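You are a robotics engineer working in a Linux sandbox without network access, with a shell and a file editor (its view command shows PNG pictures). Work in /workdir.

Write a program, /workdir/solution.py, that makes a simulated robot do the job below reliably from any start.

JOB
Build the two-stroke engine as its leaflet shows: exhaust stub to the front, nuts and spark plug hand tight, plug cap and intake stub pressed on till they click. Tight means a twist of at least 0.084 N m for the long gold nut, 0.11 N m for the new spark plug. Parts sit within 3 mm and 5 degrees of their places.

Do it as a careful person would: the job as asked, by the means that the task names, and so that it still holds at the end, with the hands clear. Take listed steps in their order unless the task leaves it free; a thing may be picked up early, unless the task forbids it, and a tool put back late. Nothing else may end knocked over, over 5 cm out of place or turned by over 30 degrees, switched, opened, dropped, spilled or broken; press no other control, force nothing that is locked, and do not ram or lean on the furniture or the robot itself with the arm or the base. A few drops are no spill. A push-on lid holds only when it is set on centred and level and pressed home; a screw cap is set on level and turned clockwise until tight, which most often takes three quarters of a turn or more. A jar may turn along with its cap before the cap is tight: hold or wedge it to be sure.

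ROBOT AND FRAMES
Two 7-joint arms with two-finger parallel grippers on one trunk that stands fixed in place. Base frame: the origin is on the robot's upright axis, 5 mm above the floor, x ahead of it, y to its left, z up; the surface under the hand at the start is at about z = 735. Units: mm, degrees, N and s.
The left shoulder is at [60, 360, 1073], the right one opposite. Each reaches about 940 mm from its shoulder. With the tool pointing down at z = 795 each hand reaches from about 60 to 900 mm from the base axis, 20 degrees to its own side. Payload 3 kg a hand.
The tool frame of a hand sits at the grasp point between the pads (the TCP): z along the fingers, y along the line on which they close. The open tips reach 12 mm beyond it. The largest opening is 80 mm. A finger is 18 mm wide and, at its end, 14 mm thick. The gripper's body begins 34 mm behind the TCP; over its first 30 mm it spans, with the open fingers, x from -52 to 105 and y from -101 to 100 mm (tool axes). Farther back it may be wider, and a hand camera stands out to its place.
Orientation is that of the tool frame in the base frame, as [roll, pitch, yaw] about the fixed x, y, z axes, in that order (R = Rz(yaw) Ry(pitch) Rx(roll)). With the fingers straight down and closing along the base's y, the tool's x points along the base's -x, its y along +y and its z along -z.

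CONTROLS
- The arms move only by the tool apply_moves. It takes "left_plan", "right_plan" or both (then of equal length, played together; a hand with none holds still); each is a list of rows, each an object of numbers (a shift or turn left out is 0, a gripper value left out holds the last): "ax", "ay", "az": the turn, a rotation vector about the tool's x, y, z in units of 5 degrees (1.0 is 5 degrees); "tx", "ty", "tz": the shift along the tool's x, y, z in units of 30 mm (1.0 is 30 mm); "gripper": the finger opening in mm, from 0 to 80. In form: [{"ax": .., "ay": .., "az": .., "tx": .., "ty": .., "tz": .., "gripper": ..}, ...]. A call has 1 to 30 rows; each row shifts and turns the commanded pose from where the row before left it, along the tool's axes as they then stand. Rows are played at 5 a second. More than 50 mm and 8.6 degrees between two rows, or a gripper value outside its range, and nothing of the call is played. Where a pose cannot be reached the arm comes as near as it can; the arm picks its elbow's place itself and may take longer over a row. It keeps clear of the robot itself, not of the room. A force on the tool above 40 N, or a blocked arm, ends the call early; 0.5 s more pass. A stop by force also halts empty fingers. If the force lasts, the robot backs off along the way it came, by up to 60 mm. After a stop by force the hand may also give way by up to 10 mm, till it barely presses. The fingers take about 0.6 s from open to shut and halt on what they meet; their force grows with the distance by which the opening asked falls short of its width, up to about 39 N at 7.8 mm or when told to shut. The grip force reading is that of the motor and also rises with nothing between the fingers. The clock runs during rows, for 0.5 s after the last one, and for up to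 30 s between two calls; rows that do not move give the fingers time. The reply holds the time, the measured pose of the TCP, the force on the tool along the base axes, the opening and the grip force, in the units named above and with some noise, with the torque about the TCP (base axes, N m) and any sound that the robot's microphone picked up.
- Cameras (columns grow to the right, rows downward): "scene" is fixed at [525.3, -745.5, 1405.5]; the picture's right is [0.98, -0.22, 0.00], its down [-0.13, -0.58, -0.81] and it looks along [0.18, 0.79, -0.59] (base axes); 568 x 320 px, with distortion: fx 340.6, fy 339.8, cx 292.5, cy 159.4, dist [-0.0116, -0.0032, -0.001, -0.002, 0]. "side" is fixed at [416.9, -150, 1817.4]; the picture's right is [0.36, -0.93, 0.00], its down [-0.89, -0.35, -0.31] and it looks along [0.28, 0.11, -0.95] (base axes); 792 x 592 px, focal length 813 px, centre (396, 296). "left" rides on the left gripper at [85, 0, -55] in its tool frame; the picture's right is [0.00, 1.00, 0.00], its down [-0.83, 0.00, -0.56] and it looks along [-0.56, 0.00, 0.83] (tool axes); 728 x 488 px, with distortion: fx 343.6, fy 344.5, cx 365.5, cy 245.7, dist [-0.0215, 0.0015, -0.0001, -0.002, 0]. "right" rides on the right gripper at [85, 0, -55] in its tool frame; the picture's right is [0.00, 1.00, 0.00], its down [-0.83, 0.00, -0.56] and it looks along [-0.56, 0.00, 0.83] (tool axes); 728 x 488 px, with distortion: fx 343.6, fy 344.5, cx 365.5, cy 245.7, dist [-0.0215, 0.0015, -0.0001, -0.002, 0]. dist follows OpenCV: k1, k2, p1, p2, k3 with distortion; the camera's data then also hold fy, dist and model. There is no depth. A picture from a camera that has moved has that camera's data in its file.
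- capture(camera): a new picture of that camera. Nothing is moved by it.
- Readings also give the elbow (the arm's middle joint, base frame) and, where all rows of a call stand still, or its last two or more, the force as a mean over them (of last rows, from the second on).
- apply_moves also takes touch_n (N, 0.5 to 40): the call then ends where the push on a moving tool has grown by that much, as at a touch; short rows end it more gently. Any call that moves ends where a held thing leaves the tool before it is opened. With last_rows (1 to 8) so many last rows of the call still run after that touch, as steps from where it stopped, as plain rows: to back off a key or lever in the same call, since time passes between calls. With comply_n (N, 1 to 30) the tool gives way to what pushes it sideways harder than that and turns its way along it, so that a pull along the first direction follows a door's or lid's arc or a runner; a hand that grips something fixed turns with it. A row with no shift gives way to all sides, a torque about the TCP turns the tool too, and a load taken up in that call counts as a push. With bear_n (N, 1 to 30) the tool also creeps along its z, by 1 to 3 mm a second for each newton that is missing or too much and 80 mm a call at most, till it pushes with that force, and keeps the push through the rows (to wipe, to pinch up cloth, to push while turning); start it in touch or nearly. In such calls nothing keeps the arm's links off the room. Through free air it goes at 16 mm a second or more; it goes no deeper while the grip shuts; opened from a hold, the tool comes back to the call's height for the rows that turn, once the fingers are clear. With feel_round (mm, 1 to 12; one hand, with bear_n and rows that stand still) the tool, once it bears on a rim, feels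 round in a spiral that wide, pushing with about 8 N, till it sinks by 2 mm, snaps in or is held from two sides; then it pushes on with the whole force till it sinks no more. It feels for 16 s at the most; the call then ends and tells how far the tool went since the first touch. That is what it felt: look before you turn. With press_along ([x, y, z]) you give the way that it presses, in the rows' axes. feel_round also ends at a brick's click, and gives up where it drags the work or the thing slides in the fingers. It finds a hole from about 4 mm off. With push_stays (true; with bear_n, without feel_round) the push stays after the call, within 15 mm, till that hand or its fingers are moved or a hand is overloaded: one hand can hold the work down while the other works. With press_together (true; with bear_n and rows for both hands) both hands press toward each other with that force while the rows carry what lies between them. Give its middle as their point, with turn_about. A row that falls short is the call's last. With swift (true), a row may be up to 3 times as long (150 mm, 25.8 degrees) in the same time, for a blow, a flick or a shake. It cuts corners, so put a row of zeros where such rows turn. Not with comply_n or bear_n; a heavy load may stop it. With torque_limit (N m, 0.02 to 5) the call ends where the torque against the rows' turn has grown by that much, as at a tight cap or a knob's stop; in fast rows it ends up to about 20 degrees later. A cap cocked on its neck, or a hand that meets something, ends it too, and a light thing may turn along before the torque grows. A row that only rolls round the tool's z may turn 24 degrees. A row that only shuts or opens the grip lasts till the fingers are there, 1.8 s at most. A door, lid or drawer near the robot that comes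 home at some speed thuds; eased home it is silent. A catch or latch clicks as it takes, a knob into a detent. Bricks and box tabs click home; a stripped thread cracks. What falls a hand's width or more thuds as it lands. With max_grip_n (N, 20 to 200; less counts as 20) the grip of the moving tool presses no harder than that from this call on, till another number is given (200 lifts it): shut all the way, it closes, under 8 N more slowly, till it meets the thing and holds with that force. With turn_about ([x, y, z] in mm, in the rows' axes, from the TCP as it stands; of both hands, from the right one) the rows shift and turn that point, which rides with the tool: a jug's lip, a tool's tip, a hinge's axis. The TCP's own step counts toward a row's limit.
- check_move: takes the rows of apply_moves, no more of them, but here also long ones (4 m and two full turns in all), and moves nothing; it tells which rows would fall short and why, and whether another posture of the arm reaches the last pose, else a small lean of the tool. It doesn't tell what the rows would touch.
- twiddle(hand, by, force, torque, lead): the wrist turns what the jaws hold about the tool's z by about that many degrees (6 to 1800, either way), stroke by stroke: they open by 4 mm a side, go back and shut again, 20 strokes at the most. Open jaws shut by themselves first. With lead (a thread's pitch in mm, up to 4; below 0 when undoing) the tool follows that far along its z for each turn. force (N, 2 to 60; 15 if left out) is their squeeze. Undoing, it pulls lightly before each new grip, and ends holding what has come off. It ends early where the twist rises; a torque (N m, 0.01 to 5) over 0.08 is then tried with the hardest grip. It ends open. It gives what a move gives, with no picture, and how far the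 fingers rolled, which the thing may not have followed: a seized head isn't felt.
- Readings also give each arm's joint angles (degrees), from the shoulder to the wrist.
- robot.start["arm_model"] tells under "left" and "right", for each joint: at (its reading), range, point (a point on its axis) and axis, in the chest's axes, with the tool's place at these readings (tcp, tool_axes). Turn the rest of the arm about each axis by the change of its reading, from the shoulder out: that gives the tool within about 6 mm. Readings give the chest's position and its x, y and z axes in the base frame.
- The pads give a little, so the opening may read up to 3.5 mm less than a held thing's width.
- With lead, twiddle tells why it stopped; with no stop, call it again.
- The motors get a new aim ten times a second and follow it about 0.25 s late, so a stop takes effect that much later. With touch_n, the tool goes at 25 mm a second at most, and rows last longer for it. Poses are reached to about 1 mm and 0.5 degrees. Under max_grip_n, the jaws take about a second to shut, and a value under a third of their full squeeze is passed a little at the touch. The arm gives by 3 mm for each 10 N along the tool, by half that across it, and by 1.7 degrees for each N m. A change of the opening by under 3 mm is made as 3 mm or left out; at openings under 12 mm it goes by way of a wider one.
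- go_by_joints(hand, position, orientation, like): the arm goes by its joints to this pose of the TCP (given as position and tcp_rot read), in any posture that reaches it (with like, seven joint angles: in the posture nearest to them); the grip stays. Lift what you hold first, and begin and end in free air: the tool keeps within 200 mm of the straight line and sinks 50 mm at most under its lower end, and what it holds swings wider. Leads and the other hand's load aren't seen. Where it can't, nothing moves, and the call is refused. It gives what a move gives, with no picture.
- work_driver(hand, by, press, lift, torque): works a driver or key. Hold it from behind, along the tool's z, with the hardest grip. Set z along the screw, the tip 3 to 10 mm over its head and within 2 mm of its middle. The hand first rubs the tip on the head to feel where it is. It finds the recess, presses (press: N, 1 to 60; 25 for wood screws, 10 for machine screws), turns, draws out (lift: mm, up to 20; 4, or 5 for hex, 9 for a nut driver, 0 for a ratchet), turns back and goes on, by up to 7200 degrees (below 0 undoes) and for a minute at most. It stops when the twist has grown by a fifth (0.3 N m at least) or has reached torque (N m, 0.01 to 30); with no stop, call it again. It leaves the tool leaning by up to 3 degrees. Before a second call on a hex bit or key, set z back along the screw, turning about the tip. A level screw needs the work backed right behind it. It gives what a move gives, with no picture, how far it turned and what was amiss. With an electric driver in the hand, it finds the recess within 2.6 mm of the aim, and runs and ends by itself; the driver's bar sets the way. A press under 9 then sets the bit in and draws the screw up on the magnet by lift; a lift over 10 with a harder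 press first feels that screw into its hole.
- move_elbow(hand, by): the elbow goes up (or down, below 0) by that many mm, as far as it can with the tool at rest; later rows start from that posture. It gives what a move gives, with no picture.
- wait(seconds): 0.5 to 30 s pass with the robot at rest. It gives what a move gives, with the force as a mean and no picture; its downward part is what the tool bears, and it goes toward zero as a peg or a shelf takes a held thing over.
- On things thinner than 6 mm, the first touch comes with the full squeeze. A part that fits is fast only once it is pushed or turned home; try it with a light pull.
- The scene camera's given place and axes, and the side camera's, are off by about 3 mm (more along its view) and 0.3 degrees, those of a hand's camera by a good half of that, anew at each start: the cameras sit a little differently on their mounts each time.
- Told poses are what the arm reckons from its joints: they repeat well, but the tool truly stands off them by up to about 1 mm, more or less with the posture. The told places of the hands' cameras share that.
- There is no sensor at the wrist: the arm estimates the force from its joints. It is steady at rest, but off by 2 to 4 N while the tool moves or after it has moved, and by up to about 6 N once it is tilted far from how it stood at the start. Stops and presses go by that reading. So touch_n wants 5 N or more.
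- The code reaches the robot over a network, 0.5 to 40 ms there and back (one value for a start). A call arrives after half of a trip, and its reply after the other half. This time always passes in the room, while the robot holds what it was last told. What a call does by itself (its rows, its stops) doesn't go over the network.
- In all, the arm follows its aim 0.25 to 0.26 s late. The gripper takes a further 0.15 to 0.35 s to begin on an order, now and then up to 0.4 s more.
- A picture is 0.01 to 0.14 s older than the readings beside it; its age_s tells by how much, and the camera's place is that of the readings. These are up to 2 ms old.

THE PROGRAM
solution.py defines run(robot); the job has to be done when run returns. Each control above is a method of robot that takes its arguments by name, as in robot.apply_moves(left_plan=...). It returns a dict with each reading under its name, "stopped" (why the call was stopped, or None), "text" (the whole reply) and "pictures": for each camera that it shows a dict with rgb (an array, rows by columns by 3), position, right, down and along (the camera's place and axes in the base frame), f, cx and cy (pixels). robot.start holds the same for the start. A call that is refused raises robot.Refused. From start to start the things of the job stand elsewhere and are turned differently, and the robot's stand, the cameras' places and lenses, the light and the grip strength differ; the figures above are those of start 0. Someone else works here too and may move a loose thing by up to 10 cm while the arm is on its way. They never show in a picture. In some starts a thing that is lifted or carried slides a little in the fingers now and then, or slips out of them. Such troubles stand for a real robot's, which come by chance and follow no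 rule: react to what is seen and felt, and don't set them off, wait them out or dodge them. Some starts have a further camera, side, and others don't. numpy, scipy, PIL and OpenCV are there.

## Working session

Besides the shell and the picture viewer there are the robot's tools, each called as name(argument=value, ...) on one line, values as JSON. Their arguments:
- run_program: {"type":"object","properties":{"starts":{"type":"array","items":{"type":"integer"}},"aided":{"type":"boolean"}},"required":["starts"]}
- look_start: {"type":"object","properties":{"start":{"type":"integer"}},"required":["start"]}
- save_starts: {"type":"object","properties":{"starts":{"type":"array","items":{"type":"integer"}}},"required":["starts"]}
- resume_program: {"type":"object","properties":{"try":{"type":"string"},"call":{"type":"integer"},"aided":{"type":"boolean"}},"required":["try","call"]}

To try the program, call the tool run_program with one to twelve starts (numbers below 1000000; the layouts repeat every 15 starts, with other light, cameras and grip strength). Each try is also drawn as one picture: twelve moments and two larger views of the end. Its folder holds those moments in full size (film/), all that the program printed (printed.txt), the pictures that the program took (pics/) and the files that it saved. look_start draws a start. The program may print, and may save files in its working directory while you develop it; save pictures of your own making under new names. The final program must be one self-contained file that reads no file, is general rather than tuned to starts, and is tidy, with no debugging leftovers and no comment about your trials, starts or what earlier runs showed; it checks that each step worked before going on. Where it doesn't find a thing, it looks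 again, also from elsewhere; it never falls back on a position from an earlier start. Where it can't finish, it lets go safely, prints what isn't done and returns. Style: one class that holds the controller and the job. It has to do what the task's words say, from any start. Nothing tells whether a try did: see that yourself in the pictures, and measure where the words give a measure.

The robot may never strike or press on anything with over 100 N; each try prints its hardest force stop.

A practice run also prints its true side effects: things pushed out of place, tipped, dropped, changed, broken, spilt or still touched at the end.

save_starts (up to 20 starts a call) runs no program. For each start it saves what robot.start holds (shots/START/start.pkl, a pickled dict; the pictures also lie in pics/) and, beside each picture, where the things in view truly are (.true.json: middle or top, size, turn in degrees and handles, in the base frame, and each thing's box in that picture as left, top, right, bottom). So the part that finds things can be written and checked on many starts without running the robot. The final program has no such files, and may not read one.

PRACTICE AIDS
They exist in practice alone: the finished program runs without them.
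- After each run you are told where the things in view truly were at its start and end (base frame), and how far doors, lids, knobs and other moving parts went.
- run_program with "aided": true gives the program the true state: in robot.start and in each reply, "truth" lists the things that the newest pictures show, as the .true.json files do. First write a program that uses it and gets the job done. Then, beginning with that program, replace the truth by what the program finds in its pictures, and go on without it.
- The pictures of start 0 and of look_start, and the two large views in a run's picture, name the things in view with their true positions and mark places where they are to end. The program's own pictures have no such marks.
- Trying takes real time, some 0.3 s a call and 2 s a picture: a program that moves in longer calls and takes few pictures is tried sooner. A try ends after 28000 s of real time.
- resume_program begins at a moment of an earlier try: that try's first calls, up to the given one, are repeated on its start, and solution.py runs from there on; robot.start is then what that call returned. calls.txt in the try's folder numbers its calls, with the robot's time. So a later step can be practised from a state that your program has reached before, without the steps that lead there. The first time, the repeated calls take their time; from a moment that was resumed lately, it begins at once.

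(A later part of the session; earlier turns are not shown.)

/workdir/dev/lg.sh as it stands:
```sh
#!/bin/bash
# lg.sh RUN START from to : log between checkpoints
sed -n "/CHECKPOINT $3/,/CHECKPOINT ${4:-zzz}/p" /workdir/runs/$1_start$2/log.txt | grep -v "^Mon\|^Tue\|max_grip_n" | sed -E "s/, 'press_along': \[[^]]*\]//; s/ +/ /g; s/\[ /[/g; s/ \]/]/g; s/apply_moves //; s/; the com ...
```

```bash
cd /workdir && W=190 dev/lg.sh 032 130 survey | grep -v " joints " | head -105
```

```text
CHECKPOINT survey call 54 clock 87.2
PLAN reed right c16 det1 tilt 44 grip 44 w50 yaw 50 turn -157 span 717 open 66 CRAMPED swivel 9 74s
 at [867.7 -24.38 739.32] yaw -164.71 tilt 0.02 score 0.95 n 636 turn err 0.2
 LOSE #70 reed [867.7 -24.38 739.32] []
PRINT The reed valve: the fingers did not close on it.
CHECKPOINT search call 70 clock 115.4
 spot #88 reed [872.22 -8.38 741.54] yaw 56.89 tilt 56.02 score 0.93 n 306
 TRUE []
PLAN reed None 36s
PRINT The reed valve: no hand can get at it.
PLAN reed None 29s
PRINT The reed valve: no hand can get at it.
CHECKPOINT dowel 1 call 88 clock 178.2
PLAN dowel 1 left c15 det0 tilt 37 grip 35 w10.5 yaw -128 turn 95 span 707 open 20 1s
 at [789. 66.57 738.96] yaw 60.00 tilt 0.00 score 0.78 n 277 turn err 0.6
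 hold #107 [10.67 -0.67 -20.84] r[-0.17 -32.24 -0.07] 0.79/55 LOOSE 9.4
 hold #111 [10.66 -0.46 -20.85] r[-0.16 -32.24 -0.08] 0.55/54 firm 9.4
 hold #114 [10.65 -0.41 -20.85] r[-0.16 -32.23 -0.08] 0.58/54 firm 9.4
 line_up ([27.88 27.48 86.79] r[-0. -0. -60.2], drop 61.9)
 #116 left {touch_n: 6} p[734.9, 10.3, 942.5] F[1.5, 0.8, -2.6] gap 9.4/36.0 row 6: TOUCH
 lower True 101.0 [0.62 -0.02 93.07] r[-0.26 -0.12 -0.11]
 #117 left {} p[736.3, 10.9, 941.6] F[2.4, 0.3, -0.2] gap 18.3/0.0 heard: thud
 guide #120 h 3.6 [27.84 28.54 91.1] r[-0.09 -0.35 -0.] 0.77/64
 at [737.13 12.39 826.81] yaw 117.12 tilt 0.00 score 0.77 n 64 turn err -0.7
 #135 right {bear_n: 12} p[739.7, 7.7, 849.3] F[-3.4, 0.1, 13.2] gap 9.4/35.7 
 worked []
CHECKPOINT dowel 2 call 138 clock 314.4
PLAN dowel 2 None 18s
PLAN dowel 2 left c43 det1 tilt 34 grip 34 w10.5 yaw -22 turn -113 span 703 open 80 CRAMPED swivel -64 18s
PRINT The dowel: no hand can get at it.
PLAN dowel 2 left c41 det1 tilt 35 grip 35 w10.5 yaw -21 turn -112 span 702 open 80 CRAMPED swivel -66 18s
PLAN dowel 2 left c45 det1 tilt 34 grip 33 w10.5 yaw -17 turn -108 span 702 open 80 CRAMPED swivel -56 18s
 at [850.08 37.76 738.96] yaw 156.09 tilt 0.00 score 0.81 n 398 turn err -1.1
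 hold #161 [11.15 -0.52 -19.79] r[-0.06 -32.35 -0.12] 0.73/54 LOOSE 9.4
 hold #174 [11.16 -0.79 -19.78] r[-0.06 -32.36 -0.11] 0.66/53 firm 9.4
 hold #179 [11.17 -0.72 -19.76] r[-0.07 -32.37 -0.09] 0.65/52 firm 9.4
 line_up ([-0. -160. 0.] r[0. 0. -12.12], drop 0.0)
 lower True 8.0 [0.26 -0.43 -3.6] r[-0. -0.07 0.08]
PLAN dowel 2 left c0 det0 tilt 0 grip 0 w10.5 yaw 135 turn 36 span 530 open 20 0s
 at [548.02 1.22 739.4] yaw -45.00 tilt 0.00 score 0.86 n 313 
 hold #197 [-0.1 -0.7 -15.34] r[-0.19 0.01 0.07] 0.90/52 LOOSE 9.4
 hold #201 [-0.1 -0.67 -15.34] r[-0.19 0.01 0.06] 0.75/52 firm 9.4
 hold #207 [-0.1 -0.75 -15.34] r[-0.2 0. 0.06] 0.77/50 firm 9.4
 line_up ([-28.28 -27.27 87.53] r[0. 0. 44.99], drop 61.2)
 lower True 101.0 [0.17 0.03 61.32] r[-0.1 -0.1 0.05]
 guide #213 h 3.6 [-28.03 -28.37 91.07] r[-0.76 0.31 0.] 0.71/85
 at [670.62 55.38 826.81] yaw 177.12 tilt 0.00 score 0.71 n 85 turn err 3.8
 #228 right {bear_n: 12} p[666.6, 55.8, 846.8] F[-2.3, 1.1, 11.6] gap 9.4/35.6 
 worked []
CHECKPOINT green call 231 clock 505.1
PLAN green left c0 det0 tilt 0 grip 0 w64 yaw -172 turn 54 span 445 open 76 0s
 at [580.77 347.81 754.77] yaw -82.20 tilt 0.07 score 0.90 n 957 
 hold #246 [-0.28 -0.61 -8.93] r[-0.32 0.32 -90.02] 0.86/290 firm 63.2
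 hold #250 [-0.17 -0.6 -10.25] r[-0.32 0.67 -83.25] 0.81/293 LOOSE 62.8
 hold #253 [-0.17 -0.62 -10.24] r[-0.27 0.68 -83.22] 0.84/293 firm 62.8
 hold #256 [-0.17 -0.59 -10.24] r[-0.24 0.71 -83.16] 0.81/293 firm 62.8
 line_up ([-0.2 0.59 90.77] r[-0. -0. -0.02], drop 69.8)
 lower True 101.0 [0.8 0.73 70.47] r[-0.02 0.07 0.23]
 ring #262 True [4.01 4.59 4.15] [3.33 3.99 3.47] 
CHECKPOINT barrel call 262 clock 558.4
PLAN barrel left c0 det0 tilt 0 grip 0 w26.5 yaw 136 turn 24 span 434 open 38 0s
 at [559.63 185.55 739.54] yaw -43.84 tilt 0.13 score 0.79 n 1317 
 hold #275 [-0.32 30.17 -62.35] r[-0.02 0.19 -0.01] 0.80/393 firm 24.2
 hold #280 [-0.31 30.13 -62.33] r[-0.06 0.17 0.06] 0.85/392 firm 24.2
 hold #289 [-0.26 30.08 -62.34] r[-0.11 0.15 0.06] 0.82/393 firm 24.2
 line_up ([-0.18 0.1 95.54] r[-0. 0. -0.25], drop 0.0)
 #291 left {touch_n: 6} p[674.3, 27.4, 905.0] F[1.3, 0.1, -5.6] gap 24.2/35.6 row 25: TOUCH
 #292 left {bear_n: 9, feel_round: 3} p[672.8, 28.1, 901.3] F[3.1, -2.3, -2.9] gap 24.2/36.0 the left tool went since the first touch: [-1.2, 1.1, -3.3] | row 5: it sank and bears again, or 
 #293 left {touch_n: 6} p[672.8, 28.1, 901.4] F[1.5, -0.3, -4.4] gap 24.2/36.4 row 3: TOUCH
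 lower True 6.0 [0.34 0.53 5.31] r[1.89 -0.96 0.11]
 guide #297 h 7.3 [0.5 0.81 101.28] r[1.46 -1.42 -0.08] 0.79/401
PRINT The cylinder barrel: it does not sit right.
PLAN barrel left c1 det0 tilt 0 grip 0 w26.5 yaw 102 turn -4 span 611 open 38 0s
 at [703.34 34.53 840.29] yaw -78.16 tilt 0.11 score 0.53 n 1170 
 hold #310 [0.55 30.39 -64.21] r[0.04 -0.42 0.3] 0.68/363 LOOSE 24.2
 hold #314 [0.75 30.63 -67.44] r[0.4 -0.79 0.1] 0.85/386 LOOSE 24.2
 hold #321 [0.74 30.63 -67.43] r[0.4 -0.79 0.1] 0.86/386 firm 24.2
 line_up ([-0.38 0.17 95.43] r[-0. 0. -0.11], drop 0.0)
 #323 left {touch_n: 6} p[674.4, 27.1, 909.0] F[1.6, -1.1, -4.2] gap 24.2/36.8 row 25: TOUCH
 #324 left {bear_n: 9, feel_round: 3} p[672.6, 28.2, 906.8] F[3.1, -2.9, -3.8] gap 24.2/35.7 the left tool went since the first touch: [-1.5, 1.3, -1.9] | row 5: it sank and bears again, or 
 lower True 6.0 [0.64 1.14 5.8] r[2.5 -1.19 0.08]
 guide #328 h 7.0 [0.66 1.01 101.04] r[1.57 -1.48 -0.07] 0.80/414
PRINT The cylinder barrel: it does not sit right.
PLAN barrel left c1 det0 tilt 0 grip 0 w26.5 yaw 102 turn -4 span 611 open 38 0s
 LOSE #338 barrel [703.2 34.76 840.35] []
PRINT The cylinder barrel: it was no longer at its place.
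 guide #339 h 7.0 [0.44 0.78 101.04] r[1.48 -1.45 -0.15] 0.76/326
PLAN barrel left c1 det0 tilt 0 grip 0 w26.5 yaw 102 turn -5 span 611 open 38 0s
 at [703.16 34.54 840.15] yaw -78.21 tilt 0.11 score 0.55 n 1155 
 hold #351 [0.33 33.28 -62.84] r[-0. -0.01 0.26] 0.14/372 firm 24.2
 #352 left {} p[671.5, 28.9, 1013.9] F[2.1, -1.5, -0.5] gap 0.0/28.5 row 3: the held thing left the tool
 LOSE #353 barrel [671.3 28.5 1014.1] []
PRINT The cylinder barrel: it slipped out of the fingers.
 guide #354 h 6.9 [1.24 0.81 100.93] r[1.35 -1.61 -0.08] 0.83/455
PLAN barrel left c1 det0 tilt 0 grip 0 w26.5 yaw 102 turn -4 span 611 open 38 0s
 LOSE #361 barrel [703.13 34.6 840.32] []
PRINT The cylinder barrel: it was no longer at its place.
 guide #362 h 7.3 [0.35 0.42 101.3] r[1.5 -1.39 -0.12] 0.76/329
PLAN barrel left c0 det0 tilt 0 grip 0 w26.5 yaw 102 turn -4 span 610 open 38 0s
 LOSE #371 barrel [703.01 34.6 840.47] []
PRINT The cylinder barrel: it was no longer at its place.
 guide #372 h 7.3 [0.63 0.85 101.3] r[1.57 -1.37 -0.11] 0.75/326
PLAN barrel left c1 det0 tilt 0 grip 0 w26.5 yaw 102 turn -4 span 611 open 38 0s
 at [703.15 34.62 840.4] yaw -78.17 tilt 0.11 score 0.57 n 1164 
 hold #384 [1.64 30.35 -64.28] r[-0.61 -0.98 -0.23] 0.52/357 LOOSE 24.2
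```

```bash
cd /workdir && wc -l src/* && cat dev/mk.sh
```

```text
    27 src/00_head.py
   280 src/10_geometry.py
   103 src/20_parts.py
   312 src/30_vision.py
   123 src/40_kinds.py
   291 src/50_arms.py
   245 src/55_survey.py
   143 src/60_plan.py
   212 src/70_handle.py
   172 src/80_job.py
  1908 total
#!/bin/bash
# mk.sh [dev files]: builds solution.py
cd /workdir; cat src/*.py "$@" > solution.py; python3 -m py_compile solution.py && wc -l solution.py
```

```bash
cd /workdir && cat src/00_head* src/10_geometry* src/20_parts* src/40_kinds*
```

```text
"""Builds the two-stroke engine from its leaflet with two arms and their hand cameras."""

import re
from contextlib import suppress
from functools import lru_cache, partial
from itertools import product
from types import SimpleNamespace as Record

import cv2
import numpy as np
from numpy.linalg import norm
from scipy.ndimage import distance_transform_edt, map_coordinates, maximum_filter1d
from scipy.spatial import KDTree
from scipy.spatial.transform import Rotation

EDGE_FLOOR = 2.5        # weakest edge that counts, in grey levels a pixel
PIXEL_NOISE = 0.5
SURE = 0.7              # the share of its edges that has to show for a thing to count as found at a glance
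FOUND = 0.55            # the share that will do at a closer look
PRESENT = 0.45          # the share that will do where the thing is known to have been
LIKELY = 0.35           # the share that makes a place worth a closer look
LEVEL, ASLANT = 0.02, 6.0   # the degrees by which a fit may tip a part that rests level, or that leans on something
SNUG, HAND_TIGHT = 0.14, 0.2    # twists in N m; the job asks for 0.084 on the nuts and 0.11 on the plug
CLICKS = {"click", "snap"}
HANDS = ("left", "right")
SIDE = {"left": 1.0, "right": -1.0}

# ---------------------------------------------------------------- geometry

UP = np.array([0.0, 0.0, 1.0])
AXIS = (0.0, 0.0)


def pose(x=0.0, y=0.0, z=0.0, yaw=0.0):
    """A 4x4 frame at a place, turned about the vertical by yaw degrees."""
    c, s = np.cos(np.radians(yaw)), np.sin(np.radians(yaw))
    return np.array([[c, -s, 0, x], [s, c, 0, y], [0, 0, 1, z], [0, 0, 0, 1.0]])


def twist(shift=(0, 0, 0), turn=(0, 0, 0)):
    """A 4x4 frame from a shift and a rotation vector in degrees."""
    frame = np.eye(4)
    frame[:3, :3] = cv2.Rodrigues(np.radians(np.asarray(turn, float)))[0]
    frame[:3, 3] = shift
    return frame


def inverse(frame):
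    back = np.eye(4)
    back[:3, :3] = frame[:3, :3].T
    back[:3, 3] = -frame[:3, :3].T @ frame[:3, 3]
    return back


def carry(frame, points):
    return np.asarray(points, float) @ frame[:3, :3].T + frame[:3, 3]


def placed(frames, points):
    """The points as each of the frames carries them."""
    return np.swapaxes(frames[..., :3, :3] @ np.transpose(points) + frames[..., :3, 3:], -1, -2)


def shifted(frames, shifts):
    change = np.zeros(np.shape(shifts)[:-1] + (4, 4))
    change[..., :3, 3] = shifts
    return frames + change


def raised(frames, heights):
    return shifted(frames, np.multiply.outer(heights, UP))


def turns(period):
    """The frames that turn about the vertical in steps of period degrees."""
    return np.array([pose(yaw=yaw) for yaw in range(0, 360, period)])


def rotvec(frame):
    return Rotation.from_matrix(frame[:3, :3]).as_rotvec(degrees=True)


def yaw_of(frame):
    return np.degrees(np.arctan2(frame[1, 0], frame[0, 0]))


def tilt_of(frame):
    return np.degrees(np.arccos(np.clip(frame[2, 2], -1, 1)))


def wrap(angle, period=360.0):
    return (angle + period / 2) % period - period / 2


def unit(vectors):
    return vectors / np.maximum(norm(vectors, axis=-1, keepdims=True), 1e-9)


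def dot(these, those):
    return (these * those).sum(-1)


def angle_between(these, those):
    return np.degrees(np.arccos(np.clip(dot(these, those), -1, 1)))


def between(start, end, share):
    """The frame that lies a share of the way from start to end."""
    frame = start @ twist(turn=rotvec(inverse(start) @ end) * share)
    frame[:3, 3] = start[:3, 3] + (end[:3, 3] - start[:3, 3]) * share
    return frame


# ------------------------------------------------------------------ shapes
# A shape is a set of upright convex prisms (a core polygon grown by a radius)
# and of the edges that a camera can see on them.


def rect(half_x, half_y, x=0.0, y=0.0):
    return [(x + half_x, y - half_y), (x + half_x, y + half_y),
            (x - half_x, y + half_y), (x - half_x, y - half_y)]


def hexagon(flats):
    angles = np.radians(30 + 60 * np.arange(6))
    return flats / np.sqrt(3) * np.c_[np.cos(angles), np.sin(angles)]


def prism(core, radius, low, high, edges="ts", solid=True):
    """edges names what shows: t(op outline), b(ottom outline), s(ides)."""
    return Record(core=np.array(core, float).reshape(-1, 2), radius=radius,
                  low=low, high=high, edges=edges, solid=solid)


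def hole(core, radius, height):
    return prism(core, radius, height, height, "t", solid=False)


def spread(length, step, least=1):
    count = max(least, int(length / step + 0.613))
    return (np.arange(count) + 0.5) / count


def corner_arcs(core):
    """For each corner of a core, the range of directions that it faces."""
    if len(core) == 1:
        return [(0.0, 2 * np.pi)]
    sides = np.roll(core, -1, 0) - core
    facing = np.arctan2(-sides[:, 0], sides[:, 1])
    return [(facing[i - 1], (facing[i] - facing[i - 1]) % (2 * np.pi)) for i in range(len(core))]


def outline(part, step):
    """Points round a prism, with their outward normals."""
    points, angles = [], []
    for i, (first, sweep) in enumerate(corner_arcs(part.core)):
        corner, following = part.core[i], part.core[(i + 1) % len(part.core)]
        if part.radius > 0:
            shares = spread(part.radius * sweep, step, int(sweep * 2.6))
            points.append(np.tile(corner, (len(shares), 1)))
            angles.append(first + sweep * shares)
        if len(part.core) > 1:
            shares = spread(norm(following - corner), step)
            points.append(corner + shares[:, None] * (following - corner))
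            angles.append(np.full(len(shares), first + sweep))
    angles = np.concatenate(angles)
    normals = np.c_[np.cos(angles), np.sin(angles)]
    return np.vstack(points) + part.radius * normals, normals


def faces(part):
    """The planes (normal, offset) that bound a prism, its round sides cut into facets."""
    angles = np.concatenate([first + sweep * np.linspace(0, 1, 2 + int(sweep * 2 * (part.radius > 0)))[1:]
                             for first, sweep in corner_arcs(part.core)])
    normals = np.c_[np.cos(angles), np.sin(angles)]
    offsets = (normals @ part.core.T).max(1) + 0.97 * part.radius
    return np.vstack([np.c_[normals, np.zeros(len(normals)), offsets],
                      [0, 0, 1, part.high], [0, 0, -1, -part.low]])


def skin(parts, spacing):
    """Points all over the faces of prisms."""
    points = []
    for part in parts:
        rim = np.vstack([outline(part, spacing)[0]] + [part.core] * (part.radius == 0))
        grid = rim.min(0) + list(product(*(size * spread(size, spacing) for size in np.ptp(rim, axis=0))))
        sides = faces(part)[:-2]
        inside = grid[(grid @ sides[:, :2].T < sides[:, 3]).all(1)]
        layers = [(rim, z) for z in np.linspace(part.low, part.high, 2 + int((part.high - part.low) / spacing))]
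        layers += [(inside, part.low), (inside, part.high)]
        points += [np.c_[layer, np.full(len(layer), z)] for layer, z in layers]
    return np.vstack(points)


def shape(parts, step):
    """Gathers the level edges of prisms, their bounding planes and points on their skin."""
    solids = [faces(part) for part in parts if part.solid]
    points, tangents = [np.zeros((0, 3))], [np.zeros((0, 3))]
    for part in parts:
        rim, normals = outline(part, step)
        for height in [part.high] * ("t" in part.edges) + [part.low] * ("b" in part.edges):
            edge, shown = np.c_[rim, np.full(len(rim), height)], np.ones(len(rim), bool)
            for planes in solids * part.solid:
                outside = edge @ planes[:, :3].T - planes[:, 3]
                shown &= (outside[:, :-2].max(1) > -0.05) | (outside[:, -2:].max(1) > 0.01)
            points.append(edge[shown])
            tangents.append(np.c_[-normals[:, 1], normals[:, 0], np.zeros(len(rim))][shown])
    skins = [skin([part], 10) for part in parts if part.solid]
    whole = np.vstack(skins)
    middle = (whole.min(0) + whole.max(0)) / 2
    return Record(parts=parts, step=step, points=np.vstack(points), tangents=np.vstack(tangents), solids=solids,
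                  skins=skins, skin=whole, middle=middle, radius=norm(whole - middle, axis=1).max())


def with_rings(model, frame, *radii):
    """A shape with further edges: circles round the z axis of a frame."""
    for radius in radii:
        rim, normals = outline(hole(AXIS, radius, 0), model.step / 2)
        model.points = np.vstack([model.points, rim @ frame[:3, :2].T + frame[:3, 3]])
        model.tangents = np.vstack([model.tangents, (normals[:, ::-1] * [-1, 1]) @ frame[:3, :2].T])
    return model


def edges_from(model, eye):
    """A shape's edge points and tangents, with the upright outlines seen from an eye."""
    points, tangents = [model.points], [model.tangents]
    for part in model.parts:
        if "s" not in part.edges:
            continue
        heights = part.low + (part.high - part.low) * spread(part.high - part.low, model.step)
        for corner, (first, sweep) in zip(part.core, corner_arcs(part.core)):
            feet = [corner]
            if part.radius > 0:
                to_eye = eye[:2] - corner
                aside = np.arccos(min(1.0, part.radius / max(norm(to_eye), 1e-6)))
                angles = np.arctan2(to_eye[1], to_eye[0]) + np.array([aside, -aside])
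                feet = [corner + part.radius * np.array([np.cos(a), np.sin(a)])
                        for a in angles if aside > 0 and (a - first) % (2 * np.pi) <= sweep]
            for foot in feet:
                points.append(np.c_[np.tile(foot, (len(heights), 1)), heights])
                tangents.append(np.tile(UP, (len(heights), 1)))
    return np.vstack(points), np.vstack(tangents)


def hidden_by(solids, points, eye, grow=-0.12):
    """Which points have one of the solids between them and the eye."""
    hidden = np.zeros(len(points), bool)
    for planes in solids:
        room = planes[:, 3] + grow - points @ planes[:, :3].T
        rate = (eye - points) @ planes[:, :3].T
        rate[np.abs(rate) < 1e-9] = 1e-9
        enter = np.where(rate < 0, room / rate, 0).max(1)
        leave = np.where(rate > 0, room / rate, 1).min(1)
        hidden |= np.maximum(enter, 0) < np.minimum(leave, 1)
    return hidden


# ----------------------------------------------------------------- terrain
# Maps of how high things stand, a cell to the millimetre, with everything grown sideways by a margin.

MAP_CORNER, MAP_SIZE = np.array([150.0, -950.0]), (1050, 1900)
TIGHT, CLOSE, NEAR, WIDE, FAR = 1, 2, 6, 13, 60
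LEAST, ROOMY, AMPLE = (TIGHT, CLOSE, NEAR), (NEAR, NEAR, WIDE), (WIDE, WIDE, FAR)   # for the fingers, palm and arm


def terrain_of(things, bench):
    """A function that gives the map of things on the bench for a margin."""
    blocks = [carry(thing.frame, points) for thing in things for points in thing.model.skins]
    heights = np.full(MAP_SIZE, bench, np.float32)
    for block in sorted(blocks, key=lambda points: points[:, 2].max()):
        cells = np.round(block[:, :2] - MAP_CORNER).astype(np.int32)
        cv2.fillConvexPoly(heights, cv2.convexHull(cells[:, ::-1].copy()), float(block[:, 2].max()))

    @lru_cache(maxsize=None)
    def grown(margin):
        square = round(0.42 * margin)
        return cv2.dilate(cv2.dilate(heights, np.ones((2 * square + 1,) * 2)),
                          cv2.getStructuringElement(cv2.MORPH_CROSS, (3, 3)), iterations=margin - square)

    return grown


def height_at(heights, points):
    rows, columns = (np.clip(points[..., i] - MAP_CORNER[i] + 0.5, 0, MAP_SIZE[i] - 1).astype(int) for i in (0, 1))
    return heights[rows, columns]


def depth_in(heights, frames, points):
    """For each frame, how far its points would have to rise to be over a map; below 0 where they are."""
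    points = placed(frames, points)
    return (height_at(heights, points) - points[..., 2]).max(-1)


def clearance_round(heights, place):
    """A function that tells for frames near a place how far their points stay from a map, or how deep they are."""
    corner = np.round(place - (240, 240, 30))
    grid = corner[:2] + 2 * np.dstack(np.mgrid[:240, :240])
    field = 2 * distance_transform_edt(height_at(heights, grid)[..., None] < corner[2] + 2 * np.arange(160)) - 1
    field -= 0.3 * np.cumsum(np.clip(5 - field, 0, 2)[..., ::-1], -1)[..., ::-1]

    def clearance(frames, points):
        cells = np.moveaxis(placed(frames, points) - corner, -1, 0) / 2
        return map_coordinates(field, cells, order=1, cval=FAR).min(-1)

    return clearance


# ------------------------------------------------------------------- parts
# Sizes in mm. Each part's origin is the middle of its foot. The crankcase's origin is on the bench
# under the piston, with x toward the intake and y to the back; fitted parts share those axes.

DECK, INTAKE, STUD_TOP = 92.0, 70.0, 197.0
STUDS = [(-28.0, 28.0), (28.0, -28.0), (28.0, 28.0), (-28.0, -28.0)]
PLAIN_STUDS, DOWEL_STUDS = STUDS[:2], STUDS[2:]
POCKET = (82.0, 0.0)
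PEGS = (-75, -25, 25, 75)

CRANKCASE = shape(
    [prism(rect(109.7, 61, 25.05), 0, 0, 7.8, "t"),
     prism(rect(31.35, 31.45), 9.6, DECK - 6, DECK, "t"),
     prism(rect(41, 39), 0, 8, DECK - 6, ""),
     prism(rect(18, 47), 0, 31, 68, ""),
     prism(rect(8, 60), 0, 42, 58, ""),
     prism(rect(36.05, 26.1, 74.05), 0, 26, INTAKE, "t"),
     prism(rect(5, 30, 86), 0, 8, 26, ""),
     prism(AXIS, 19.7, DECK + 12, DECK + 47, "s"),
     prism(AXIS, 12, DECK, DECK + 12, ""),
     hole(AXIS, 19.55, DECK),
     hole(rect(13.8, 11.8, *POCKET), 0, INTAKE)]
    + [hole(stud, 6.1, DECK) for stud in DOWEL_STUDS]
    + [prism(stud, 3.15, DECK, STUD_TOP - 18, "s") for stud in STUDS]
    + [prism(stud, 3.45, STUD_TOP - 18, STUD_TOP - 1.5, "s") for stud in STUDS]
    + [prism((x, y), 5.5, 7.8, 12, "") for x in (-74, 124) for y in (-51, 51)], 3)

BOARD = shape([prism(rect(104.8, 119.8), 0, 0, 14, "t"),
               prism(rect(26, 22, -68, 85.2), 0, 14, 29.7, "t"), hole(rect(14.3, 12, -68, 85.2), 0, 29.7),
               hole((25, 20), 11.9, 14.5), prism((72, 75), 4.5, 14, 22, "")]
              + [prism((x, y), 3, 14, top, "") for x in PEGS for y, top in ((-92, 19), (-40, 28))], 4)
RACK = shape([prism(rect(50, 100), 0, 0, 5.6, "t")] + [prism(rect(2.5, 100, x), 0, 6, 15.6, "") for x in (-25, 25)]
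             + [hole((0, y), 20.85, 17.6) for y in (-55, 55)], 4)
LEAFLET = shape([hole(rect(210, 155, 0, 155), 0, 0)]
                + [prism(rect(210, 5, 0, y), 0, -3, 0, "") for y in range(5, 310, 10)], 6)
TOWER = shape([prism(rect(45, 45), 0, DECK, STUD_TOP + 8), prism(AXIS, 11, DECK, 254)], 20)    # the built engine
BEHIND_CRANKCASE = shape([prism(rect(330, 90, 0, 340), 0, 0, 280, "")], 20)     # kept clear till the leaflet is found


def gasket_shape(dowel_hole):
    return shape([prism(AXIS, 32, 0, 2, "t"), hole(AXIS, 20.85, 2)]
                 + [prism(stud, 10.5, 0, 2, "t") for stud in STUDS]
                 + [hole(stud, 4.3, 2) for stud in PLAIN_STUDS]
                 + [hole(stud, dowel_hole, 2) for stud in DOWEL_STUDS], 2)


BASE_GASKET, HEAD_GASKET = gasket_shape(6.1), gasket_shape(4.3)
DOWEL = shape([prism(AXIS, 5.4, 0.35, 14.65, "tbs"), hole(AXIS, 3.8, 14.8), hole(AXIS, 3.8, 0.2)], 1)
BARREL = shape([prism(rect(28, 28), 16.5, 0, 61.2, "t"), prism(AXIS, 27.8, 61.2, 62, "t"), hole(AXIS, 20.4, 62),
                prism(rect(15, 8, 0, -53), 0, 11, 41, "")]
               + [prism(stud, 9.3, 61.2, 62, "t") for stud in STUDS]
               + [prism(0.75 * np.array(stud), 7, 61.2, 62, "") for stud in STUDS]
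               + [hole(stud, 4.27, 62) for stud in PLAIN_STUDS]
               + [hole(stud, 6.07, 62) for stud in DOWEL_STUDS], 2)
BARREL = with_rings(BARREL, twist((0, -61.5, 26), (90, 0, 0)), 16.6, 9)
HEAD = shape([prism(rect(31.4, 30.4), 12.5, 0, 9.5, "t"), prism(AXIS, 13.5, 9, 25.7, "t"), hole(AXIS, 7.45, 25.5)]
             + [prism(stud, 8.8, 9, 26.1, "t") for stud in STUDS] + [hole(stud, 4.27, 26.1) for stud in STUDS]
             + [prism(rect(1.45, 37.9, x), 0, 9, 25.6, "t") for x in (-15.5, 15.5)]
             + [prism(rect(1.45, 28, x), 0, 9, 25.6, "t") for x in (-42.45, 42.45)]
             + [prism(rect(1.2, 14, 0, y), 0, 9, 24.6, "t") for y in (-27, 27)], 2)
WASHER = shape([prism(AXIS, 8.45, 0.6, 2.4, "tb"), hole(AXIS, 4.1, 2.4), hole(AXIS, 4.1, 0.6)], 1)
NUT = shape([prism(hexagon(13), 0, 0, 18, "tbs"), hole(AXIS, 3.83, 18), hole(AXIS, 3.83, 0)], 1)
PLUG = shape([prism(AXIS, 3, 0, 1.4, ""), prism(AXIS, 6.75, 1.4, 12.2, "bs"), prism(AXIS, 9.7, 12.2, 16.3, "b"),
              prism(hexagon(20.8), 0, 16.3, 26.5, "tbs"), prism(AXIS, 5.55, 26.5, 55, "ts"),
              prism(AXIS, 2.95, 55, 63, "s"), prism(AXIS, 2, 63, 65, "")], 1)
CAP = shape([prism(AXIS, 10.3, 0, 42.5, "bs"), prism(AXIS, 8.6, 42.5, 45.5, "t")], 1.5)
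REED = shape([prism(rect(14.8, 11.8), 6.2, 24.7, 33, "tb"), hole(AXIS, 9, 33),
              prism(rect(13, 8.5), 0, 11, 24.7, ""), prism(rect(13, 1.4), 0, 0, 11, "")], 1.5)
STUB = shape([prism(AXIS, 8.4, 0, 6, ""), prism(AXIS, 16.85, 6, 9, "tb"),
              prism(AXIS, 12.9, 9, 37, "t"), prism(AXIS, 13.55, 25.2, 33.4, "tbs"), hole(AXIS, 9.35, 37)], 1.5)

DOWN = np.diag([-1.0, 1.0, -1.0, 1.0])
PAD, TIP, PAD_HALF = 5.0, 12.2, 8.8     # from the TCP to the pads' best spot and to their ends; half their width
PAD_SPOT = twist((0, 0, PAD))

# Points that lie so deep under the hand's and the arm's surface that no stud can pass between them unnoticed.
PALM_DEPTH, ARM_DEPTH = 3, 7
PALM = skin([prism(rect(18, 100), 0, -100, -37), prism([(10, 0), (0, 75), (-10, 0), (0, -75)], 18, -100, -78),
             prism(rect(14, 13, -35), 0, -77, -45), prism(rect(14, 11, 90), 0, -79, -48),
             prism(rect(28, 4, 47), 0, -97, -63)], 9)
FLANGES = {hand: skin([prism([(22, 0), (5, 72), (-5, 72), (-22, 0)] * np.array(side), 20, -147, -110)], 14)
           for hand, side in SIDE.items()}
WRIST = skin([prism(AXIS, 38, -76, 100), prism([(0, -17), (0, 17), (-108, 25), (-108, 20)], 20, -44, 44)], 14)
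FOREARM = skin([prism([(0, 0), (-110, 0)], 46, 30, 100), prism([(0, 0), (-110, 0)], 39, 100, 124),
                prism([(-90, 0), (-150, 0)], 47, -15, 100), prism([(-190, 0), (-330, 0)], 48, -48, 75)], 14)


@lru_cache(maxsize=None)
def fingers_at(gap):
    """The fingers in the tool's frame at an opening."""
    parts = [prism(rect(wide, (far - near) / 2, 0, side * (gap + near + far) / 2), 0, low, high)
             for wide, near, far, low, high in ((PAD_HALF, 0, 13.5, -5.2, TIP), (10, 8, 20, -16, -5.2),
                                                (10.5, 11, 27, -34, -16)) for side in (1, -1)]
    fingers = shape(parts, 20)
    fingers.skin = np.vstack([skin(parts[:2], 4), skin(parts[2:], 7)])
    return fingers


def plumb_in(tool):
    """The frame between the pads whose z runs the way that a held part would sink."""
    return twist((0, 0, PAD + 2), (0, np.degrees(np.arctan2(-tool[2, 0], -tool[2, 2])), 0))


# ------------------------------------------------------------------- steps

ROUND = 15              # the step in which the turns of a round part are tried
LEANS = (0, 12, -12, 24, -24, 35, -35, 45, -45, 54, -54, 70, -70, 90, -90, 112, -112, 135, -135, 158, -158, 180)


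def grip_at(width, zone, spot, opening, play=0.0, pitch=0.0, roll=0.0, offset=(0.0, 0.0, 0.0)):
    """A way to hold a part that is so wide along a zone of points: tool poses in the part's frame.

    The pads take it at a spot, leaning by a pitch about their closing line; the spot could as well be turned by up to
    play degrees. A hand that is rolled or off centre as it closes (taking) pushes a light part into line (frame).
    """
    lean = twist(turn=(0, pitch, 0)) @ twist((-offset[0], 0, -PAD - offset[2]))
    return Record(width=width, zone=zone, spot=spot, opening=opening, play=play, frame=spot @ DOWN @ lean,
                  taking=spot @ DOWN @ twist(turn=(roll, 0, 0)) @ lean @ pose(y=-offset[1]),
                  cost=(min(abs(pitch), 54) / 18) ** 2 + (roll / 7) ** 2)


def grips(width, zone, height, spots=((0, 0, 0),), pitches=LEANS, rolls=(0,), spare=12.0, play=90.0):
    """The usual grips at a height and at spots (x, y, yaw), where a part is so wide between the heights of a zone."""
    return [grip_at(width, np.linspace((x, y, zone[0]), (x, y, zone[1]), 21), pose(x, y, height, yaw), width + spare,
                    play, pitch, roll) for pitch in pitches for roll in rolls for x, y, yaw in spots]


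def end_grips(length, radius):
    """Grips of a lying part by its two ends."""
    zone = np.linspace((-radius, 0, length / 2), (radius, 0, length / 2), 21)
    spot = pose(0, 0, length / 2, 90) @ twist(turn=(90, 0, 0))
    return [grip_at(length, zone, spot, length + 10, 4.0, pitch) for pitch in (0, 20, -20)]


def bite_of(zone):
    """How well the pads cover a grip's zone that is given in the tool's frame; 1 is ample."""
    length = norm(zone[..., -1, :] - zone[..., 0, :], axis=-1).max()
    inside = np.minimum(PAD_HALF - np.abs(zone[..., 0]), np.minimum(TIP - zone[..., 2], zone[..., 2] + 5))
    return (inside > min(1.5, length / 5)).mean(-1) * length / min(length, 10)


def kind(label, model, holds, period, base, seat, mouth, drop, tumbles=(), two_ended=False, squeeze=200,
         lead=None, thread=0.0, pressed=False, face=None):
    """A kind of part. It looks the same every period degrees, and if two-ended also upside down.

    Its foot belongs at the height seat on its base, and meets its guide at the height mouth. It may be let go
    up to drop mm above the seat, and screws on from there by thread mm. tumbles are the turns in which it can lie
    when it has fallen over. A flat ring shows its colour at the radius face.
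    """
    likes = turns(period)
    if two_ended:
        flip = twist(model.middle) @ twist(turn=(180, 0, 0)) @ pose(yaw=90 * (period == 180)) @ twist(-model.middle)
        likes = np.concatenate([likes, flip @ likes])
    rests = []
    for fallen in (twist(turn=turn) for turn in [(0, 0, 0), *tumbles]):
        yaws = turns(6)[:1 if period == ROUND else period // 6] if abs(fallen[2, 2]) > 0.9 else turns(12)
        rests.append(yaws[:15 if two_ended and period < 180 else None]
                     @ raised(fallen, -carry(fallen, model.skin)[:, 2].min() * (fallen[2, 2] < 1)))
    return Record(label=label, model=model, grips=holds, period=period, likes=likes, base=base, seat=seat, mouth=mouth,
                  drop=drop, rests=rests, squeeze=squeeze, lead=lead, thread=thread, pressed=pressed, face=face,
                  slides_down=two_ended and not lead, seat_turns=turns(ROUND if lead else period),
                  half_turns=likes[np.abs(likes[:, 0, 0]) > 0.99])


UPSIDE_DOWN = (180, 0, 0)
GASKET_GRIPS = grips(64, (0.5, 2.5), 4.5, [(0, 0, 0), (0, 0, 90)], LEANS[:7], play=4)
DOWEL_GRIPS = (grips(10.5, (0, 15), 11, pitches=(*LEANS[:15], 62, -62), rolls=(0, 12, -12), spare=10)
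               + end_grips(15, 5.3))
WASHER_GRIPS = grips(16.5, (0.5, 2.5), 5, pitches=LEANS[:11])
WASHER_GRIPS += [grip_at(16.5, WASHER_GRIPS[0].zone, pose(z=5), 28.5, 90, pitch, 0, (-5 * np.sign(pitch), 0, 0))
                 for pitch in (12, -12, 20, -20)]       # with the pads' lower corners
NUT_GRIPS = (grips(13, (0, 18), 12, [(0, 0, 30)], LEANS[:11]) + grips(14.5, (0, 18), 12, pitches=LEANS[7:15])
             + end_grips(18, 6.5))
PLUG_GRIPS = grips(11.2, (28, 55), 42, [(0, 0, 0), (0, 0, 30)], LEANS[:17], spare=16) + end_grips(65, 3)
REED_GRIPS = (grips(36, (24.7, 33), 31, play=4) + grips(42, (24.7, 33), 31, [(0, 0, 90)], play=4)
              + grips(50, (24.7, 33), 31, [(0, 0, 51.4), (0, 0, -51.4)], LEANS[:7], play=17))
BARREL_SPOTS = [(32.7 * x, 32.7 * y, 90 * x * x + flip)
                for flip in (0, 180) for x, y in ((1, 0), (-1, 0), (0, 1), (0, -1))]
KINDS = {
    "dowel": kind("dowel", DOWEL, DOWEL_GRIPS, ROUND,
                  "crankcase", DECK - 4.5, STUD_TOP, 95, [(0, 90, 0)], two_ended=True),
    "green": kind("green base gasket", BASE_GASKET, GASKET_GRIPS, 180,
                  "crankcase", DECK - 0.8, STUD_TOP, 95, two_ended=True, squeeze=20, face=26.5),
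    "barrel": kind("cylinder barrel", BARREL, grips(26.5, (45, 61), 57, BARREL_SPOTS, LEANS[:5], play=1), 360,
                   "crankcase", DECK + 2, STUD_TOP, 9),
    "copper": kind("copper head gasket", HEAD_GASKET, GASKET_GRIPS, 180,
                   "crankcase", DECK + 63.3, STUD_TOP, 32, two_ended=True, squeeze=20, face=26.5),
    "head": kind("head", HEAD, grips(34, (10, 25.5), 20, [(0, 0, 90)], LEANS[:7], spare=10, play=1), 180,
                 "crankcase", DECK + 64.5, STUD_TOP, 8),
    "washer": kind("washer", WASHER, WASHER_GRIPS, ROUND,
                   "crankcase", DECK + 91.1, STUD_TOP, 8, [(0, 90, 0)], two_ended=True, face=6.4),
    "nut": kind("long gold nut", NUT, NUT_GRIPS, 60,
                "crankcase", DECK + 100.3, STUD_TOP, 0, [(0, 90, 0)], two_ended=True, lead=1.0, thread=6.2),
    "plug": kind("spark plug", PLUG, PLUG_GRIPS, 60,
                 "head", 19, 25.7, 0, [(0, 90, 0), (0, 97, 0)], lead=1.25, thread=5.1),
    "cap": kind("plug cap", CAP, grips(20.6, (8, 42), 30) + end_grips(45.5, 8), ROUND,
                "plug", 37, 66, 0, [(0, 90, 0), UPSIDE_DOWN], pressed=True),
    "reed": kind("reed valve", REED, REED_GRIPS, 180,
                 "crankcase", INTAKE - 24, INTAKE, 8, [(56, 0, 0), (0, 72, 0), UPSIDE_DOWN]),
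    "stub": kind("intake stub", STUB, grips(26.2, (11, 37), 27), ROUND,
                 "reed", 28.2, 34, 0, [(0, 97, 0), UPSIDE_DOWN], pressed=True),
}

# The parts in the leaflet's order, each with its place on its base.
SEATS = {**{f"dowel {i + 1}": stud for i, stud in enumerate(DOWEL_STUDS)},
         "green": AXIS, "barrel": AXIS, "copper": AXIS, "head": AXIS,
         **{f"{name} {i + 1}": stud for name in ("washer", "nut") for i, stud in enumerate(STUDS)},
         "plug": AXIS, "cap": AXIS, "reed": POCKET, "stub": AXIS}

# The pegs, holes and rails that the kit's holders have for the parts.
HOLDERS = {"green": ("rack", (0, -55, 15.6)), "copper": ("rack", (0, 55, 15.6)),
           **{f"washer {i + 1}": ("board", (x, -40, 23)) for i, x in enumerate(PEGS)},
           **{f"nut {i + 1}": ("board", (x, -92, 14)) for i, x in enumerate(PEGS)},
           "plug": ("board", (25, 20, 6.5)), "cap": ("board", (72, 75, 14)),
           "stub": ("board", (0, 85, 8.7)), "reed": ("board", (-68, 85.2, 5))}

# How each fixture leans, on which side of the crankcase it is sought, and how far its edges are followed.
FIXTURES = {"leaflet": (LEAFLET, twist((0, 0, 5.5), (60, 0, 0)), (0, 210, 0), (24, 12, 6, 3)),
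            "board": (BOARD, np.eye(4), (280, 30, 0), (6, 3, 2)),
            "rack": (RACK, np.eye(4), (-330, 0, 0), (6, 3, 2))}


def kind_of(name):
    return KINDS[name.split()[0]]
```

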